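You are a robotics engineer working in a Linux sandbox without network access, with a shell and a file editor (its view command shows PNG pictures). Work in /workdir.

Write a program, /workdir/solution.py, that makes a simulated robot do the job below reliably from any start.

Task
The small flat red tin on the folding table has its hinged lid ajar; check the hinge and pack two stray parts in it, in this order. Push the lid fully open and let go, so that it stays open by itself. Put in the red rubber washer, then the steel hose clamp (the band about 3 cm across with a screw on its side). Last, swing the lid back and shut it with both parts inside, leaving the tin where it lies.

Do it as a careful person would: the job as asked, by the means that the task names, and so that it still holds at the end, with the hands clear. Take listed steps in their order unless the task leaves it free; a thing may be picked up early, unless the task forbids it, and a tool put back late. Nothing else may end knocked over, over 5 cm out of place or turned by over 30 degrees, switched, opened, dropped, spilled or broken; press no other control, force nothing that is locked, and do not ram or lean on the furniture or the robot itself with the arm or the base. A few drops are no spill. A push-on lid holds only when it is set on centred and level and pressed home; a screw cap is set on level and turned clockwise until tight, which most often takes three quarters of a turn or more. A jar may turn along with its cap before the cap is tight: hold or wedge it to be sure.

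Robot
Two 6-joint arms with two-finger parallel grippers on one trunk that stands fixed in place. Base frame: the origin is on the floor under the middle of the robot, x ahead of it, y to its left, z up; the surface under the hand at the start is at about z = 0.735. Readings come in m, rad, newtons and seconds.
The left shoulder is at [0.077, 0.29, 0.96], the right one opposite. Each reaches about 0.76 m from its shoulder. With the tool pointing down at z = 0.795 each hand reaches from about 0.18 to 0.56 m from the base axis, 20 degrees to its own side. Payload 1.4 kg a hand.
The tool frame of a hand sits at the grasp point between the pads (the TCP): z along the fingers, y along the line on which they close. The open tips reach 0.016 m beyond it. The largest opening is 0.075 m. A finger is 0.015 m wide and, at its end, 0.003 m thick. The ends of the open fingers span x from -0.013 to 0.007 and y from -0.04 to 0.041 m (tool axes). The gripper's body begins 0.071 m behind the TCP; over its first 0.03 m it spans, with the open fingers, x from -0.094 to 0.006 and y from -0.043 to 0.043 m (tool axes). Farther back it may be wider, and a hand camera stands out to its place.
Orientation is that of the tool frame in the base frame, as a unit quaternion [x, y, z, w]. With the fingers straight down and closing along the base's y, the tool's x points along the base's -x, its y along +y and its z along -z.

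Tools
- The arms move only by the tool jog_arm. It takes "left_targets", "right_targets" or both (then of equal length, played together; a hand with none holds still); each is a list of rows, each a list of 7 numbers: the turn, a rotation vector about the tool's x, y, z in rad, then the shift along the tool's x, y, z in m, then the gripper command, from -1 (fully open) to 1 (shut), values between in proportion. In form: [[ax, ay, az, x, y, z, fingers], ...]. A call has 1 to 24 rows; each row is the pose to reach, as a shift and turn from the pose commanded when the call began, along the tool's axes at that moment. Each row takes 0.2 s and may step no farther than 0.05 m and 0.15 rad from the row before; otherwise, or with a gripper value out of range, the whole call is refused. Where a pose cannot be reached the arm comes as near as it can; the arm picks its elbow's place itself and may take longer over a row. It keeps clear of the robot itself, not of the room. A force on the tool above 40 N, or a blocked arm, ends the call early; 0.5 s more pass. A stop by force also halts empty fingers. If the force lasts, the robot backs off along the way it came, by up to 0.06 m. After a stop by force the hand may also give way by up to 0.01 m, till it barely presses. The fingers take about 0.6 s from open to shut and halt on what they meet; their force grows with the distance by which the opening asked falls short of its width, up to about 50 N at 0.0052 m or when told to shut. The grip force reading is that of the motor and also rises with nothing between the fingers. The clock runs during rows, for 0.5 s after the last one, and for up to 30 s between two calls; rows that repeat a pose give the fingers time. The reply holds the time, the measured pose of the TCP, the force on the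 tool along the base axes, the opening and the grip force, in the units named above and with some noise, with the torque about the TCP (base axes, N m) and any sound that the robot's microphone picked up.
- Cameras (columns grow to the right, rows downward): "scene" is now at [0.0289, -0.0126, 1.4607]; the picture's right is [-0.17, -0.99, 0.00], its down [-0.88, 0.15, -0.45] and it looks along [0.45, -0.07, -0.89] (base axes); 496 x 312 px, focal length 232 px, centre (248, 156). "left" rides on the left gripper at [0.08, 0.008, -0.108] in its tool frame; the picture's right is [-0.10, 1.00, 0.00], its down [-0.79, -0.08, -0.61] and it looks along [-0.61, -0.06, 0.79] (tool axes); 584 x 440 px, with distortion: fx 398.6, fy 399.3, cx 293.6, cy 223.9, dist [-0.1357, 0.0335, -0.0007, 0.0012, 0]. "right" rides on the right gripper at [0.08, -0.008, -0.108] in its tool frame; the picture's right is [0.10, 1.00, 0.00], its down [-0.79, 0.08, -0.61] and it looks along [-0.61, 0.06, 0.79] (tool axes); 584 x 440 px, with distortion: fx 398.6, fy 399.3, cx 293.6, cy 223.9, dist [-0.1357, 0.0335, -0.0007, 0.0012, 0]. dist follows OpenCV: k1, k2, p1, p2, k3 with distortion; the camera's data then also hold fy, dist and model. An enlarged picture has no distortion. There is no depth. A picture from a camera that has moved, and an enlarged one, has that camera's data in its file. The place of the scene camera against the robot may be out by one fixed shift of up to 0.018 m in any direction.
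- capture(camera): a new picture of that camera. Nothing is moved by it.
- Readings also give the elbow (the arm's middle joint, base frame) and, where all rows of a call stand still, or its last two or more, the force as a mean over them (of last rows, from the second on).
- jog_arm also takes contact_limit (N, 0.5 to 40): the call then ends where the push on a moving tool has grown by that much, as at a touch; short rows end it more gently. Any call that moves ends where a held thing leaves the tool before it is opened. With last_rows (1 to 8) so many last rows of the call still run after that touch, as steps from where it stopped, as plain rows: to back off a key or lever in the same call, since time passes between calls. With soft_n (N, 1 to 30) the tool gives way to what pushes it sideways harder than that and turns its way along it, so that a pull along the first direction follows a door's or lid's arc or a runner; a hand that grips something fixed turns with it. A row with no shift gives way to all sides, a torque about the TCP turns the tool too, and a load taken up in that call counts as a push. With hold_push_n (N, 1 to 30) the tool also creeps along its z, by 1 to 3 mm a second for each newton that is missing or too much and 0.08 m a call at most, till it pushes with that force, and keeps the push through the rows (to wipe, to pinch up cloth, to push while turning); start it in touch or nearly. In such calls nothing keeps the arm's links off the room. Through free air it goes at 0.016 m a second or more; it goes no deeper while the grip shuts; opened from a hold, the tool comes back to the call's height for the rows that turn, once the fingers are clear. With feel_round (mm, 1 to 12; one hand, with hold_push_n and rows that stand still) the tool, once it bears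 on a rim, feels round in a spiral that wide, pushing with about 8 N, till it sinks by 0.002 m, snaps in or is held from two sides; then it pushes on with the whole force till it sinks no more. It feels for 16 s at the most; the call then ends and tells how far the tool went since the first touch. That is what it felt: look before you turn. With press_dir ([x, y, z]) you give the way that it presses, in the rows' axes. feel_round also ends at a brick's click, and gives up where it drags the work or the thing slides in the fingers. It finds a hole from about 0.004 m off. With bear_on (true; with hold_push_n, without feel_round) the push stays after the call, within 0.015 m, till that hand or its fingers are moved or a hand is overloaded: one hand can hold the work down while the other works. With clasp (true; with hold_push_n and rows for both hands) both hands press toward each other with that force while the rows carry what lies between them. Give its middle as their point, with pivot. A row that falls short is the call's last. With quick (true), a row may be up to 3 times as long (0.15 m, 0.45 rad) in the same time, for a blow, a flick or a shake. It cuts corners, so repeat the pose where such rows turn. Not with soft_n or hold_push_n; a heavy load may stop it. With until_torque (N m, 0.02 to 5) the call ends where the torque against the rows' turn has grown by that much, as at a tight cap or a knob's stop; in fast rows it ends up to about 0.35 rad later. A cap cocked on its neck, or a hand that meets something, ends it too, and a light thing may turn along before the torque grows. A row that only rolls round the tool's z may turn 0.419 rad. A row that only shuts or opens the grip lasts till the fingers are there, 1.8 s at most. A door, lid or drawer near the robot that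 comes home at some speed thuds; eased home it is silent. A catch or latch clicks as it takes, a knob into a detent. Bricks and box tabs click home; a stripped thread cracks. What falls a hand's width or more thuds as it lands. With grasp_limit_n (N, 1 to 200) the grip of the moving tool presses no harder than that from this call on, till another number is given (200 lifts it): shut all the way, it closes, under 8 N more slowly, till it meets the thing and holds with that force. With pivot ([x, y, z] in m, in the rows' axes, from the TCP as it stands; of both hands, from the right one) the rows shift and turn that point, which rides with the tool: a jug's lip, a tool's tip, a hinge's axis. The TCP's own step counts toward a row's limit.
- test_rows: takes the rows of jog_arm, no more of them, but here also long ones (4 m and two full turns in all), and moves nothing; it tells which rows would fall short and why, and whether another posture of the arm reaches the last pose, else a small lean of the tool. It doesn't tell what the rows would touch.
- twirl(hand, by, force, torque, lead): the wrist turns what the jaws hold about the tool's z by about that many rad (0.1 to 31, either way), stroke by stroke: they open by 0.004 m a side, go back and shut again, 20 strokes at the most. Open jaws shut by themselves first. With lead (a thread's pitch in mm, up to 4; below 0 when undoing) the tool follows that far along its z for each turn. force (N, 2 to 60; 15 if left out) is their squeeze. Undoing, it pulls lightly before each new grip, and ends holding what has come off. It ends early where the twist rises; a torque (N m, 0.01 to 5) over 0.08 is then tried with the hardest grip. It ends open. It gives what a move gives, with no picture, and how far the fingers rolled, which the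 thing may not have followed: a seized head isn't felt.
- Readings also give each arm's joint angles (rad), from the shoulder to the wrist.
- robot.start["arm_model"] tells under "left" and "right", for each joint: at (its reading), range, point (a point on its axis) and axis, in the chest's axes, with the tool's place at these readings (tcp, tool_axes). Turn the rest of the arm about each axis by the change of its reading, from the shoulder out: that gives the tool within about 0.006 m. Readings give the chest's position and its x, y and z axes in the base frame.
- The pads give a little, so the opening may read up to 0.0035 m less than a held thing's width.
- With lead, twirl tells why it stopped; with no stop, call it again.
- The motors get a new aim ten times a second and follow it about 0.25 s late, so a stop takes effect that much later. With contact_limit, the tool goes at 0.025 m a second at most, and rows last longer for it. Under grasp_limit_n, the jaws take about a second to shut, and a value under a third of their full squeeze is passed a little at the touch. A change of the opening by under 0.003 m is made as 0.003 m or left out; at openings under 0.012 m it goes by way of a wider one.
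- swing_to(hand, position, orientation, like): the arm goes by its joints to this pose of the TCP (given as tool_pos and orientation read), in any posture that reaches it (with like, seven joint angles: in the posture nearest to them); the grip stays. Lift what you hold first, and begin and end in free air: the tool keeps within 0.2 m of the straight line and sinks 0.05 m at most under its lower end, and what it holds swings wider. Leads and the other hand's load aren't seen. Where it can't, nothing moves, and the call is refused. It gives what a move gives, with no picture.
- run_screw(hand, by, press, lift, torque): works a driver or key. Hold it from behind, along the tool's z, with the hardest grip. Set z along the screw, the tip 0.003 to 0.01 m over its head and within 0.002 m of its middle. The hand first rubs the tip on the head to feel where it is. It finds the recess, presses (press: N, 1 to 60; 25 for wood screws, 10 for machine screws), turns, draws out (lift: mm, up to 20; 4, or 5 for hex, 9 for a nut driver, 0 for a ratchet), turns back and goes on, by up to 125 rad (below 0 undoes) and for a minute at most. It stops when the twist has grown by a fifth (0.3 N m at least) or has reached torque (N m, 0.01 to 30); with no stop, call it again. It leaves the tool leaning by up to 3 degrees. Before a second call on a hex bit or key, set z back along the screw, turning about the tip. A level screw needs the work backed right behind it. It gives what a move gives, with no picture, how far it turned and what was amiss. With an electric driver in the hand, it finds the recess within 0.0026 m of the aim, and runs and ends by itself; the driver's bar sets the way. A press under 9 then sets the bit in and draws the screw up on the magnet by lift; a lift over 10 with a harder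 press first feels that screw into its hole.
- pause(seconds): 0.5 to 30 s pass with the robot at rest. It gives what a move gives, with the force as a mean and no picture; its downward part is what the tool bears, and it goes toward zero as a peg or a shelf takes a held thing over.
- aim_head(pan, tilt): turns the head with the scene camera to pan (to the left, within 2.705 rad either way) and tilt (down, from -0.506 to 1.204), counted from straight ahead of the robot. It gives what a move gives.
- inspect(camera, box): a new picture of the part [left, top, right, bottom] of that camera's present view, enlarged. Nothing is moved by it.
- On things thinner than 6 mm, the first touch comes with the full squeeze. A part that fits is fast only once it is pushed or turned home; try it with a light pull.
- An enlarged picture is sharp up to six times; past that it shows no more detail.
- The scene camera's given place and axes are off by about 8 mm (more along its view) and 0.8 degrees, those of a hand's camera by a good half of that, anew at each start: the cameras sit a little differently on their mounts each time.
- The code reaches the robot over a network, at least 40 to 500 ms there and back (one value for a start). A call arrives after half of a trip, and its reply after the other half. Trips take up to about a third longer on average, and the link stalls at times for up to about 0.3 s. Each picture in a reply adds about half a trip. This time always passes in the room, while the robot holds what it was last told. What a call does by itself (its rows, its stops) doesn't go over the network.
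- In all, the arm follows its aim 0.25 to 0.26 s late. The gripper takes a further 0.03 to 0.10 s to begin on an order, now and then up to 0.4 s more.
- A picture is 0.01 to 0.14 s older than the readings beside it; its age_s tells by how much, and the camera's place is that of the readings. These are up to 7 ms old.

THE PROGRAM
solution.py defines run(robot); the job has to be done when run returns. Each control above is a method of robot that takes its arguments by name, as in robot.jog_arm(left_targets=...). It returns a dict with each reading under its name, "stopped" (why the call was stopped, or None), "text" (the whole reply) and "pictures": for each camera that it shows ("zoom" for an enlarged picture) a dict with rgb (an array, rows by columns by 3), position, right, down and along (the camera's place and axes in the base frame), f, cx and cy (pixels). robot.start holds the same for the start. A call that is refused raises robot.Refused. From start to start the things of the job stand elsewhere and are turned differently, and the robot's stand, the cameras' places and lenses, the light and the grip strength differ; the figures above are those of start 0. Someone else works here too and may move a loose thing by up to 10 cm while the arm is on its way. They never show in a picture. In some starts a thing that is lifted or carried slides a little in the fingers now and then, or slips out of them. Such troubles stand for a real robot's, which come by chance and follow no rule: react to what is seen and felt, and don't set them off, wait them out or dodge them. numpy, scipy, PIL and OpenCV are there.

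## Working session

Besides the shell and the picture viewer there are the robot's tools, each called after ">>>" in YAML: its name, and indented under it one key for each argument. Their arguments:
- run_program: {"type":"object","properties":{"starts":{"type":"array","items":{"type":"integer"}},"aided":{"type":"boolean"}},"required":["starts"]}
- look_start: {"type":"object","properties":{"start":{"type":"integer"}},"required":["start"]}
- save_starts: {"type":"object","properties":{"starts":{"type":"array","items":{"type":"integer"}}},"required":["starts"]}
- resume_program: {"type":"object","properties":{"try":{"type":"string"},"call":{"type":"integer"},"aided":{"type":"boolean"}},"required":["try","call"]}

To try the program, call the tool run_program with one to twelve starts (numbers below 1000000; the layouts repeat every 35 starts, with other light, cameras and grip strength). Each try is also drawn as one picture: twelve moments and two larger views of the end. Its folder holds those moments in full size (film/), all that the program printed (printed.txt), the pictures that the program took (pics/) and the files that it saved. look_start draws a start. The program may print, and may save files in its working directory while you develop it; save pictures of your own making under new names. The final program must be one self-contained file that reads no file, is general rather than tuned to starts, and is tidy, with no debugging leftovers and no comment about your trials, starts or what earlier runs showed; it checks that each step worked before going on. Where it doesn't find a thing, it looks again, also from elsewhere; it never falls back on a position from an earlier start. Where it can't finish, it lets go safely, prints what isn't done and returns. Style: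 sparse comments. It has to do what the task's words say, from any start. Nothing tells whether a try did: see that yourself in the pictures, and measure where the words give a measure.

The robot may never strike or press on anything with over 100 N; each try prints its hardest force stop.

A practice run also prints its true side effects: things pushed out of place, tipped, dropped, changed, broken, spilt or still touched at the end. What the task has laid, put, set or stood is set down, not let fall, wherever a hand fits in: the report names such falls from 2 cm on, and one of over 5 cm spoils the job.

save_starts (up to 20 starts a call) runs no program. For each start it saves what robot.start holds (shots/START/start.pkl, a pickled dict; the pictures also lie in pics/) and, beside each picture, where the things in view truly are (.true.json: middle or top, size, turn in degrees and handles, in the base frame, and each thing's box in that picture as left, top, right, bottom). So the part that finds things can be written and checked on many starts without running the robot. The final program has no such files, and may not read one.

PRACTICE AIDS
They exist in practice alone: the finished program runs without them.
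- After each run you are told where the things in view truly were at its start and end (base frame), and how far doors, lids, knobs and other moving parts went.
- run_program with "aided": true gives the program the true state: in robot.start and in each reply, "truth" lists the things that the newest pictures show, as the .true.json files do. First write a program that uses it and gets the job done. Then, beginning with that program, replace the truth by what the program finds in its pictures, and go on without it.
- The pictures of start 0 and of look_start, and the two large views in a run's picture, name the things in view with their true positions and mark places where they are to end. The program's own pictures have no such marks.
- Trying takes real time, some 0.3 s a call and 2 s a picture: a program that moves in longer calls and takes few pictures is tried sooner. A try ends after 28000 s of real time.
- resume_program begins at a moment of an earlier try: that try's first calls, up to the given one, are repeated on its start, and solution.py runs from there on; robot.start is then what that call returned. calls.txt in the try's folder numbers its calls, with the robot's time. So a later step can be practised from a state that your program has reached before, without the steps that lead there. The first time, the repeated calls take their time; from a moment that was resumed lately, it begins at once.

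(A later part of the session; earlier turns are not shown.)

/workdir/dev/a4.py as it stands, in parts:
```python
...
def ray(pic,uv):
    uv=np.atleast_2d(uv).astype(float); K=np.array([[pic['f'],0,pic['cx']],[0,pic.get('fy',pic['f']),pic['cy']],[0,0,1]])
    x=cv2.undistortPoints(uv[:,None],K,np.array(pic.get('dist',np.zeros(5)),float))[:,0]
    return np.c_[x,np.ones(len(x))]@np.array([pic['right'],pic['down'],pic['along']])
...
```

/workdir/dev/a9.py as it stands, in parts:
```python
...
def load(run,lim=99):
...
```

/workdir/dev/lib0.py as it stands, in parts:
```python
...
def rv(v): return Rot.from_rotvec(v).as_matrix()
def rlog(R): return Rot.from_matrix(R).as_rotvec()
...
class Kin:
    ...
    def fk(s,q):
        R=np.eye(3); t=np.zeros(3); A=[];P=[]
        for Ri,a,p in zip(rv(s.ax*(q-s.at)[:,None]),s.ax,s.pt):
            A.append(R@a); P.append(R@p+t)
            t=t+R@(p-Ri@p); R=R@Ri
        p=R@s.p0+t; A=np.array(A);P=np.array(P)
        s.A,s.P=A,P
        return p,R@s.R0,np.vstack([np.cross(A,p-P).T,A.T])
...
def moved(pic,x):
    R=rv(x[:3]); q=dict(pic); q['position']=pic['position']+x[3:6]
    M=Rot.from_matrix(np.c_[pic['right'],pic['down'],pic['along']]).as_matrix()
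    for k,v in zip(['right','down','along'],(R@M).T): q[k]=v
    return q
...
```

View /workdir/dev/v.png

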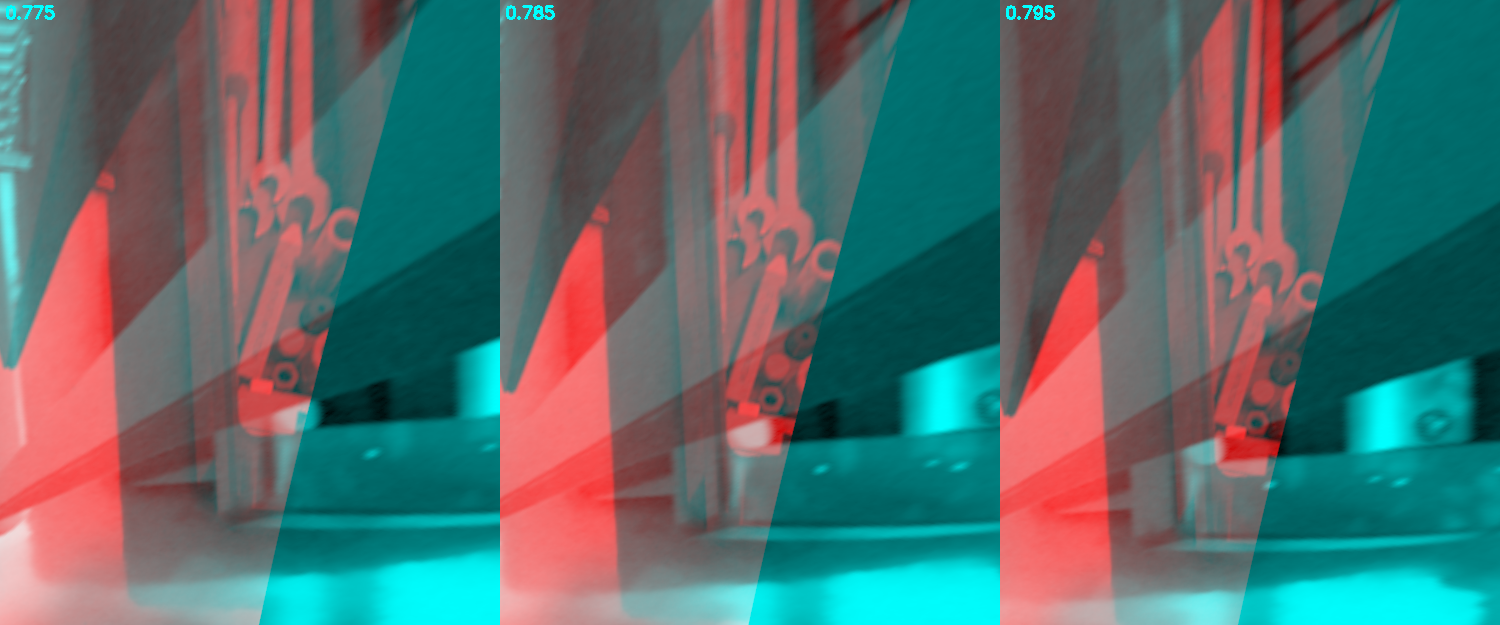

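```bash
cd /workdir; cat > dev/a13.py <<'E'
from a9 import *
from a4 import ray
S,runs=pickle.load(open('dev/obs.pkl','rb'))
O=[moved(o[1],o[4]) for r in runs[:2] for o in r[2] if abs(o[3][3]-0.78)<0.02]
sift=cv2.SIFT_create(3000,contrastThreshold=0.015); F=[]
for p in O:
    g=cv2.resize((255*(p['rgb'].mean(2)/255.)**0.55).astype(np.uint8),None,fx=2,fy=2,interpolation=cv2.INTER_CUBIC); k,d=sift.detectAndCompute(g,None); r=ray(p,(np.array([x.pt for x in k])+.5)/2-.5); F.append((r/np.linalg.norm(r,axis=1)[:,None],d))
P=[]
for i in range(len(O)):
    for j in range(i):
        if np.linalg.norm(O[i]['position']-O[j]['position'])<0.04: continue
        for m,n in cv2.BFMatcher().knnMatch(F[i][1],F[j][1],k=2):
            if m.distance<0.7*n.distance:
                a,b=F[i][0][m.queryIdx],F[j][0][m.trainIdx]
                if a@b>0.985: continue
                t=np.linalg.lstsq(np.c_[a,-b],O[j]['position']-O[i]['position'],rcond=None)[0]; A=O[i]['position']+a*t[0]; B=O[j]['position']+b*t[1]
                if np.linalg.norm(A-B)<0.002 and t.min()>0.1: P.append((A+B)/2)
P=np.array(P); P=P[(P[:,2]>0.72)&(P[:,2]<0.95)]; print(len(P))
print('      ',' '.join(f'{y:5.2f}' for y in np.arange(0.3,-0.3,-0.03)))
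for x in np.arange(0.7,0.25,-0.03):
    print(f'{x:5.2f} ',' '.join((lambda z:'    .' if len(z)<2 else f'{(np.sort(z)[-2]-0.735)*1e3:5.0f}')(P[(abs(P[:,0]-x)<.015)&(abs(P[:,1]-y)<.015),2]) for y in np.arange(0.3,-0.3,-0.03)))
E
python3 dev/a13.py
```

```text
4599
        0.30  0.27  0.24  0.21  0.18  0.15  0.12  0.09  0.06  0.03  0.00 -0.03 -0.06 -0.09 -0.12 -0.15 -0.18 -0.21 -0.24 -0.27
 0.70      .     .     .     .     .     .     .     .     .     .     .     .     .     .     .     .     .     .     .     .
 0.67      .     .     .     .    59    31     .     .     .    11     .     .     .     .     .     .     .     .     .     .
 0.64      .     .     .     .    30     .     .     .     .     .     .     .     .     .     .     .     .     .     .     .
 0.61      .     .     .     .     .     4     1     .     .    -3     5     6     3     .     .     .     .     .     .     .
 0.58      .     .     .     .     .     9    10    19    18    10     8     8     6     .     .     .     .     .     .     .
 0.55      .     .     .     .     .     5    10    12    12     .    20     5     5     .     .     .     .     .     .     .
 0.52      .     .     .     .    -0    42     9     .     .    53    20     8     6     .     .     .     .     .     .     .
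 0.49      .     .     .     .     .     9     9    11     .     .    99    63    12     .     7     .    32     .     .     .
 0.46      .     .     .     2     .     9    14   116    11     .   121    -0     .     .    11    28    35     .     .     .
 0.43      .     .     .     .     .     6     .     .     .   138     .   166     .     .    11    25     .     .     .     .
 0.40      5    -2     4     1     3    10   190   176    58   160   183   190   190    32    14    13     .     .     .     .
 0.37      4     .     7     2     .    19     .   174    63    67   101     .     .     9    26    19     .     .     .     .
 0.34      .     .    -0    13     .     .     .    31   113   105   113   133    70    54     .     .     .     .     .     .
 0.31      .     .     .     .     .     .     .     5    93   160   116     .     .     .     .     .     .     .     .     .
 0.28      .     .     .     .     .     .     .    25   121    13     .     .     .     .     .     .     .     .     .     .
```

```bash
cd /workdir; cat > dev/a14.py <<'E'
import sys; sys.path.insert(0,'dev')
from lib0 import *
np.set_printoptions(suppress=True,linewidth=200)
for run,h in [('006_start1','left'),('006_start20','right'),('007_start3','right')]:
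    rec=pickle.load(open(f'runs/{run}/rec.pkl','rb')); st=rec[0][2]; K=Kin(st,h)
    def pose(o): return np.array(o[h+'_tool_pos']),Rot.from_quat(o[h+'_orientation']).as_matrix()
    p,R=pose(st); qp=np.array(st[h+'_joint angles'])[Kin.IDX]; E=[];D=[]
    for n,k,o in rec:
        if n=='jog_arm' and h+'_targets' in k:
            r=np.array(k[h+'_targets'][-1]); p=p+R@r[3:6]; R=R@rv(r[:3])
            pm,Rm=pose(o); q=np.array(o[h+'_joint angles'])[Kin.IDX]; J=K.fk(q)[2]
            e=np.linalg.solve(J,np.r_[p-pm,rlog(R@Rm.T)]); E.append(e); D.append(q-qp); qp=q
            if run=='006_start1' and 8<len(E)<34: print(np.round(e*1e3).astype(int),np.round(D[-1]*1e3).astype(int),np.round((p-pm)*1e3,1),o[h+'_force'])
    E=np.array(E)*1e3;D=np.array(D)*1e3
    print(run,'up',[ (round(np.median(E[D[:,j]>10,j]),1),round(np.std(E[D[:,j]>10,j]),1)) for j in range(6)],'\n down',[ (round(np.median(E[D[:,j]<-10,j]),1),round(np.std(E[D[:,j]<-10,j]),1)) for j in range(6)])
E
python3 dev/a14.py | sed 's/np.float64//g'
```

```text
[ -3  -4 -16   6  -3  -6] [ -803  -531   109   340    99 -1801] [1.6 0.7 4.7] [-2.2, -0.3, -3.5]
[ -5   5 -11  11  -6  -3] [ 857  506  -84 -363    7  801] [0.9 0.4 1. ] [-6.2, 6.1, -0.9]
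[-5  3 -8 12 -3 -3] [ -5  16 -11   2 -16   0] [0.3 1.5 1.1] [-7.1, 4.6, -0.5]
[ -5 -24  13  -2  -1  -1] [ -12  -71  122 -129  -21   17] [-0.1  2.2  5.2] [5.0, -5.1, -0.5]
[ -6 -21  16 -10  -2  -2] [  1 -28  18  -7   2   6] [0.5 2.1 3.5] [5.1, -4.6, -0.5]
[ -4 -15   8  -3   1  -1] [ -3  -6  10 -12  -3  -4] [0.9 1.7 3.1] [3.4, -3.4, -0.6]
[ -2  11 -10  10   8   0] [  33  203 -305   83    1   35] [ 1.   1.8 -2.5] [-5.7, 4.9, 0.0]
[ 0  7 -5  5  7  0] [ -2  35 -28  23   6  -2] [ 0.4  1.  -1.8] [-3.6, 4.0, -0.7]
[ -3  11  17 -12   5  -2] [  11  124  112 -251    1    7] [-2.2  5.2 -8.5] [4.0, -2.8, 1.8]
[-2  8 10 -7  4 -3] [ -5   8  29 -23  -1  -2] [-1.6  3.4 -5.6] [-3.6, 3.1, 2.1]
[ 0  5  4 -6  3 -2] [ 0  0 -1  4  1  0] [-0.2  1.3 -3.1] [-3.3, 3.8, 0.9]
[ -5 -16  17 -13   2  -9] [-7 -1 19 -9 -1 -7] [1.7 2.  2.8] [3.1, -3.8, -0.7]
[ -2 -15   6  -1   1  -2] [-20 -65  52  -7  -2 -24] [1.1 0.6 4.3] [5.5, -6.3, -1.9]
[ -3 -14   5   9   0  -2] [-12 -44  19  19   0 -10] [-0.3  2.1  4.3] [2.5, -2.5, -1.9]
[ -4 -16   6  12   0  -5] [-21 -41  30  19  -5 -18] [-1.   2.9  4.8] [3.1, -3.3, -1.1]
[  0 -12   4   9   1  -4] [-26 -49  42   7   0 -24] [-1.4  1.5  3.4] [4.0, -3.0, -0.8]
[ -1 -10   2   3   0  -7] [-31 -53  61   2  -6 -34] [0.3 0.7 3.3] [4.8, -2.6, -1.1]
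[ -5 -13   8   0   4  -8] [-37 -36  61 -31  -7 -41] [0.7 3.1 2.5] [4.6, -4.1, -0.6]
[ -4 -11   6  -1   5  -3] [-33 -23  52 -28  -1 -34] [0.8 2.  2.4] [4.1, -3.6, -0.8]
[ -7 -16  12  -6   4  -3] [-19  -5  37 -28   0 -17] [1.  3.1 2.6] [2.9, -3.6, -0.6]
[-10 -18  21 -15   2 -12] [-14  -4  16 -11   0  -4] [0.4 4.5 1.2] [3.7, -3.4, -0.9]
[ -5 -17  15  -7   5  -8] [-16  -3  30 -33  -6 -22] [0.  3.3 2. ] [1.8, -2.0, -0.1]
[ -3 -11  -4  -2   5  -2] [  80  -53 -213  276   11   75] [3.6 0.  4.4] [-0.9, 1.0, -3.0]
[  0 -11 -11   5   7   1] [  18   -1 -126  115    0   23] [ 2.9 -0.7  6.2] [0.6, -0.5, -2.1]
[ -3  -2   4 -15   6  -3] [ 403 -398  644 -445  311  296] [ 2.8 -0.8  0.2] [3.4, -4.1, 0.4]
006_start1 up [((0.6), (2.9)), ((9.6), (3.5)), ((5.6), (8.9)), ((4.9), (4.7)), ((4.7), (4.0)), ((4.2), (3.8))] 
 down [((-3.7), (2.6)), ((-11.5), (6.7)), ((-4.7), (4.9)), ((-5.4), (6.8)), ((-3.4), (1.9)), ((-5.1), (2.0))]
006_start20 up [((3.1), (1.4)), ((12.3), (4.9)), ((7.0), (9.2)), ((4.8), (5.3)), ((4.8), (20.4)), ((4.1), (2.6))] 
 down [((-5.3), (6.0)), ((-10.4), (12.8)), ((-7.6), (7.6)), ((-2.4), (5.6)), ((-5.3), (30.0)), ((-7.3), (3.8))]
007_start3 up [((3.6), (2.1)), ((14.7), (20.8)), ((9.5), (4.1)), ((39.8), (57.6)), ((99.8), (49.9)), ((1.5), (8.7))] 
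 down [((-1.0), (3.1)), ((-5.1), (8.3)), ((-5.1), (18.0)), ((-6.4), (19.9)), ((-2.4), (38.9)), ((1.1), (3.0))]
```

```bash
cd /workdir; cat > dev/kin.py <<'E'
import numpy as np
from scipy.spatial.transform import Rotation as Rot
UP=np.array([0,0,1.])
WRIST=np.array([-0.044,0,-0.1663])
UPPER,FORE,CRANK,NECK=0.264,0.2523,0.2402,0.074
def turn(v): return Rot.from_rotvec(v).as_matrix()
def dot(a,b): return (a*b).sum(-1)
def joints_for(side,p,R):
    w=p+R@WRIST-[0.06,-0.3*side,0.96]; az=np.arctan2(w[...,1],w[...,0])
    out=np.stack([np.cos(az),np.sin(az),0*az],-1); z=R[...,2]
    pitch=np.arctan2(dot(z,out),z[...,2])%(2*np.pi); sway=np.arcsin(np.clip(dot(z,np.cross(UP,out)),-1,1))
    a=np.hypot(w[...,0],w[...,1])-0.02-NECK*np.sin(pitch); b=w[...,2]-NECK*np.cos(pitch)
    bend=np.arccos(np.clip((a*a+b*b-UPPER**2-FORE**2)/(2*UPPER*FORE),-1,1))
    lift=np.arctan2(a,b)-np.arctan2(FORE*np.sin(bend),UPPER+FORE*np.cos(bend))
    x0=np.cos(pitch)[...,None]*out-np.sin(pitch)[...,None]*UP
    roll=np.arctan2(-dot(x0,R[...,1]),dot(x0,R[...,0]))
    return np.stack([side*az,lift,bend+CRANK,pitch-lift-bend-CRANK,np.pi/2-side*sway,side*roll],-1)
def frames(side,q):
    az=side*q[...,0]; out=np.stack([np.cos(az),np.sin(az),0*az],-1); lat=np.cross(UP,out)
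    def at(t): return np.sin(t)[...,None]*out+np.cos(t)[...,None]*UP
    pitch=q[...,1]+q[...,2]+q[...,3]
    elbow=[0.06,-0.3*side,0.96]+0.02*out+UPPER*at(q[...,1]); knuckle=elbow+FORE*at(q[...,1]+q[...,2]-CRANK); wrist=knuckle+NECK*at(pitch)
    sway=(side*(np.pi/2-q[...,4]))[...,None]; roll=(side*q[...,5])[...,None]
    z=np.cos(sway)*at(pitch)+np.sin(sway)*lat; x0=at(pitch+np.pi/2); x=np.cos(roll)*x0+np.sin(roll)*np.cross(z,x0)
    R=np.stack([x,np.cross(z,x),z],-1)
    return wrist-R@WRIST,R,wrist-0.066*x0,knuckle,elbow
E
cat > dev/a15.py <<'E'
import sys,pickle; sys.path.insert(0,'dev')
from kin import *
np.set_printoptions(suppress=True,linewidth=200)
for run in ['006_start1','006_start20','008_start1']:
  rec=pickle.load(open(f'runs/{run}/rec.pkl','rb'))
  for h,side in [('left',-1),('right',1)]:
    E=[];M=[];B=[]
    for n,k,o in rec:
        if 'left_tool_pos' in o:
            p=np.array(o[h+'_tool_pos']); R=Rot.from_quat(o[h+'_orientation']).as_matrix(); q=np.delete(o[h+'_joint angles'],2)
            q2=joints_for(side,p,R); E.append(q2-q); p2,R2,*_=frames(side,q2); B.append(max(abs(p2-p).max(),abs(R2-R).max()))
        if n in('capture','start') and h in o['pictures']:
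            c=o['pictures'][h]; M.append(np.r_[R.T@(c['position']-p),R.T@c['along'],R.T@c['right']])
    print(run,h,np.round(np.mean(E,0)*1e3,1),np.round(np.std(E,0)*1e3,1),max(B)); print('   ',np.round(M[0],4),'\n   ',np.round(np.median(M,0),4),np.round(np.std(M,0),4))
E
python3 dev/a15.py
```

```text
006_start1 left [ 0.1 -0.2  0.2 -0.  -0.1 -0. ] [0.8 1.  1.4 1.4 0.9 0.9] 6.314393452555578e-16
    [ 0.0804  0.0081 -0.108  -0.6082 -0.062   0.7914 -0.0989  0.9951  0.0019] 
    [ 0.0803  0.008  -0.1082 -0.6086 -0.0603  0.7912 -0.0989  0.9951 -0.0001] [0.0002 0.0003 0.0002 0.0008 0.0012 0.0007 0.0009 0.0001 0.0011]
006_start1 right [ 0.2 -0.1  0.1 -0.2 -0.2 -0.5] [0.6 1.  0.9 1.2 0.9 0.8] 6.522560269672795e-16
    [ 0.0807 -0.0084 -0.1072 -0.6092  0.0585  0.7908  0.0958  0.9954  0.0002] 
    [ 0.0805 -0.0079 -0.1072 -0.6093  0.0592  0.7907  0.096   0.9954 -0.0004] [0.0003 0.0005 0.0002 0.0009 0.0015 0.0007 0.0015 0.0001 0.001 ]
006_start20 left [ 0.5  0.1 -0.1  0.2 -0.   0.3] [0.7 1.  1.1 1.3 0.8 1.3] 6.938893903907228e-16
    [ 0.0796  0.0081 -0.1081 -0.608  -0.0579  0.7918 -0.096   0.9954 -0.0008] 
    [ 0.0795  0.0081 -0.1081 -0.6083 -0.0585  0.7915 -0.097   0.9953 -0.0006] [0.0004 0.0004 0.0004 0.0006 0.0008 0.0005 0.0011 0.0001 0.0011]
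006_start20 right [ 0.2 -0.1  0.2 -0.1  0.   0. ] [0.6 1.  1.3 1.4 0.9 0.9] 7.424616477180734e-16
    [ 0.08   -0.007  -0.1074 -0.6088  0.0597  0.791   0.0968  0.9953 -0.0006] 
    [ 0.0799 -0.0073 -0.1074 -0.6086  0.0603  0.7912  0.0975  0.9952 -0.0009] [0.0003 0.0003 0.0002 0.0008 0.001  0.0006 0.0008 0.0001 0.0009]
008_start1 left [-0.1 -0.3  0.4 -0.2  0.1 -0. ] [0.7 1.1 1.1 1.2 0.9 1. ] 8.291978215169138e-16
    [ 0.0804  0.0081 -0.108  -0.6082 -0.062   0.7914 -0.0989  0.9951  0.0019] 
    [ 0.0804  0.0081 -0.108  -0.6082 -0.062   0.7914 -0.0989  0.9951  0.0019] [0. 0. 0. 0. 0. 0. 0. 0. 0.]
008_start1 right [-0.1  0.1  0.1 -0.2 -0.7  0.1] [0.6 1.2 1.2 1.2 0.4 1. ] 6.38378239159465e-16
    [ 0.0807 -0.0084 -0.1072 -0.6092  0.0585  0.7908  0.0958  0.9954  0.0002] 
    [ 0.0807 -0.0084 -0.1072 -0.6092  0.0585  0.7908  0.0958  0.9954  0.0002] [0. 0. 0. 0. 0. 0. 0. 0. 0.]
```

```bash
cd /workdir; ls; ls dev runs; cat dev/kin.py; cat dev/base.py
```

```text
dev
pics
runs
shots
solution.py
start0
dev:
a1.py
a10.py
a11.py
a12.py
a13.py
a14.py
a15.py
a2.py
a3.py
a4.py
a5.py
a6.py
a7.py
a8.py
a9.py
base.py
coll.pkl
grid.py
kin.py
lib0.py
m0.png
m1.png
m2.png
mont.py
mont2.py
obs.pkl
tab.py
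tinfit.py
v.png

runs:
002_start1
004_start1
005_start1
006_start1
006_start20
007_start3
008_start1
009_start1
import numpy as np
from scipy.spatial.transform import Rotation as Rot
UP=np.array([0,0,1.])
WRIST=np.array([-0.044,0,-0.1663])
UPPER,FORE,CRANK,NECK=0.264,0.2523,0.2402,0.074
def turn(v): return Rot.from_rotvec(v).as_matrix()
def dot(a,b): return (a*b).sum(-1)
def joints_for(side,p,R):
    w=p+R@WRIST-[0.06,-0.3*side,0.96]; az=np.arctan2(w[...,1],w[...,0])
    out=np.stack([np.cos(az),np.sin(az),0*az],-1); z=R[...,2]
    pitch=np.arctan2(dot(z,out),z[...,2])%(2*np.pi); sway=np.arcsin(np.clip(dot(z,np.cross(UP,out)),-1,1))
    a=np.hypot(w[...,0],w[...,1])-0.02-NECK*np.sin(pitch); b=w[...,2]-NECK*np.cos(pitch)
    bend=np.arccos(np.clip((a*a+b*b-UPPER**2-FORE**2)/(2*UPPER*FORE),-1,1))
    lift=np.arctan2(a,b)-np.arctan2(FORE*np.sin(bend),UPPER+FORE*np.cos(bend))
    x0=np.cos(pitch)[...,None]*out-np.sin(pitch)[...,None]*UP
    roll=np.arctan2(-dot(x0,R[...,1]),dot(x0,R[...,0]))
    return np.stack([side*az,lift,bend+CRANK,pitch-lift-bend-CRANK,np.pi/2-side*sway,side*roll],-1)
def frames(side,q):
    az=side*q[...,0]; out=np.stack([np.cos(az),np.sin(az),0*az],-1); lat=np.cross(UP,out)
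    def at(t): return np.sin(t)[...,None]*out+np.cos(t)[...,None]*UP
    pitch=q[...,1]+q[...,2]+q[...,3]
    elbow=[0.06,-0.3*side,0.96]+0.02*out+UPPER*at(q[...,1]); knuckle=elbow+FORE*at(q[...,1]+q[...,2]-CRANK); wrist=knuckle+NECK*at(pitch)
    sway=(side*(np.pi/2-q[...,4]))[...,None]; roll=(side*q[...,5])[...,None]
    z=np.cos(sway)*at(pitch)+np.sin(sway)*lat; x0=at(pitch+np.pi/2); x=np.cos(roll)*x0+np.sin(roll)*np.cross(z,x0)
    R=np.stack([x,np.cross(z,x),z],-1)
    return wrist-R@WRIST,R,wrist-0.066*x0,knuckle,elbow
import pickle, time
import numpy as np, cv2
from scipy.spatial.transform import Rotation as Rot

def rv(v): return Rot.from_rotvec(v).as_matrix()
def rlog(R): return Rot.from_matrix(R).as_rotvec()
DOWN=np.diag([-1.,1,-1])
class Log:
    def __init__(s,robot):
        s.r=robot; s.last=robot.start; s.rec=[('start',{},dict(robot.start))]; s.g={'left':-1.,'right':-1.}
    def call(s,name,**k):
        o=getattr(s.r,name)(**k); o=dict(o)
        s.rec.append((name,k,o))
        if 'left_tool_pos' in o: s.last=o
        return o
    def pose(s,h):
        return np.array(s.last[h+'_tool_pos']),Rot.from_quat(s.last[h+'_orientation']).as_matrix()
    def move(s,h,p,R,g=None,v=0.03,w=0.12,**k):
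        p0,R0=s.pose(h)
        if g is not None: s.g[h]=g
        d=R0.T@(np.array(p)-p0); a=rlog(R0.T@R)
        n=int(max(1,np.ceil(np.linalg.norm(d)/v),np.ceil(np.linalg.norm(a)/w)))
        while n>24:
            f=24/n
            s.move(h,p0+R0@d*f*0.99,R0@rv(a*f*0.99),v=v,w=w,**k)
            return s.move(h,p,R,v=v,w=w,**k)
        rows=[[*map(float,a*i/n),*map(float,d*i/n),float(s.g[h])] for i in range(1,n+1)]
        o=s.call('jog_arm',**{h+'_targets':rows},**k)
        p1,R1=s.pose(h)
        if o['stopped'] or getattr(s,'verbose',0): print(h,'t',o['time_s'],'err mm',np.round((p1-p)*1e3,1),'deg',np.round(np.degrees(rlog(R1@R.T)),1),'F',o[h+'_force'],o['stopped'],list(o.get('pictures',{})))
        return o
    def save(s,n='rec.pkl'):
        def clean(x):
            if isinstance(x,dict): return {k:clean(v) for k,v in x.items()}
            return x
        pickle.dump([(a,b,clean(c)) for a,b,c in s.rec],open(n,'wb'))

class Kin:
    IDX=[0,1,3,4,5,6]
    def __init__(s,start,h):
        m=start['arm_model'][h]; C=np.array(start['chest axes']).T; c=np.array(start['chest position'])
        s.at=np.array(m['at'])[s.IDX]; s.lim=np.array(m['range'])[s.IDX]
        s.pt=np.array(m['point'])[s.IDX]@C.T+c; a=np.array(m['axis'])[s.IDX]@C.T; s.ax=a/np.linalg.norm(a,axis=1)[:,None]
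        s.p0=C@np.array(m['tcp'])+c; s.R0=Rot.from_matrix(C@np.array(m['tool_axes']).T).as_matrix()
    def fk(s,q):
        R=np.eye(3); t=np.zeros(3); A=[];P=[]
        for Ri,a,p in zip(rv(s.ax*(q-s.at)[:,None]),s.ax,s.pt):
            A.append(R@a); P.append(R@p+t)
            t=t+R@(p-Ri@p); R=R@Ri
        p=R@s.p0+t; A=np.array(A);P=np.array(P)
        s.A,s.P=A,P
        return p,R@s.R0,np.vstack([np.cross(A,p-P).T,A.T])
    def ik(s,p,R,q=None):
        q=(s.at if q is None else q).copy()
        for i in range(40):
            p1,R1,J=s.fk(q); e=np.r_[p-p1,rlog(R@R1.T)*0.2]; J[3:]*=0.2
            if np.linalg.norm(e)<2e-4: return q,float(np.min(np.minimum(q-s.lim[:,0],s.lim[:,1]-q)))
            d=J.T@np.linalg.solve(J@J.T+1e-5*np.eye(6),e)
            q=q+d*min(1,0.4/np.abs(d).max())
        return q,-1.
def proj(pic,P):
    X=(np.atleast_2d(P)-pic['position'])@np.array([pic['right'],pic['down'],pic['along']]).T
    x=X[:,:2]/X[:,2:]
    if 'dist' in pic:
        k1,k2,p1,p2,k3=pic['dist']; r=(x**2).sum(1); a,b=x.T; g=1+k1*r+k2*r*r+k3*r**3
        x=np.c_[a*g+2*p1*a*b+p2*(r+2*a*a),b*g+p1*(r+2*b*b)+2*p2*a*b]
    return x*[pic['f'],pic.get('fy',pic['f'])]+[pic['cx'],pic['cy']]
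def zoom(L,cam,pic,P,half):
    u,v=proj(pic,P)[0]; H,W=pic['rgb'].shape[:2]; hv=half*H/W
    u=np.clip(u,half,W-half); v=np.clip(v,hv,H-hv)
    return L.call('inspect',camera=cam,box=[int(u-half),int(v-hv),int(u+half),int(v+hv)])['pictures']['zoom']
```

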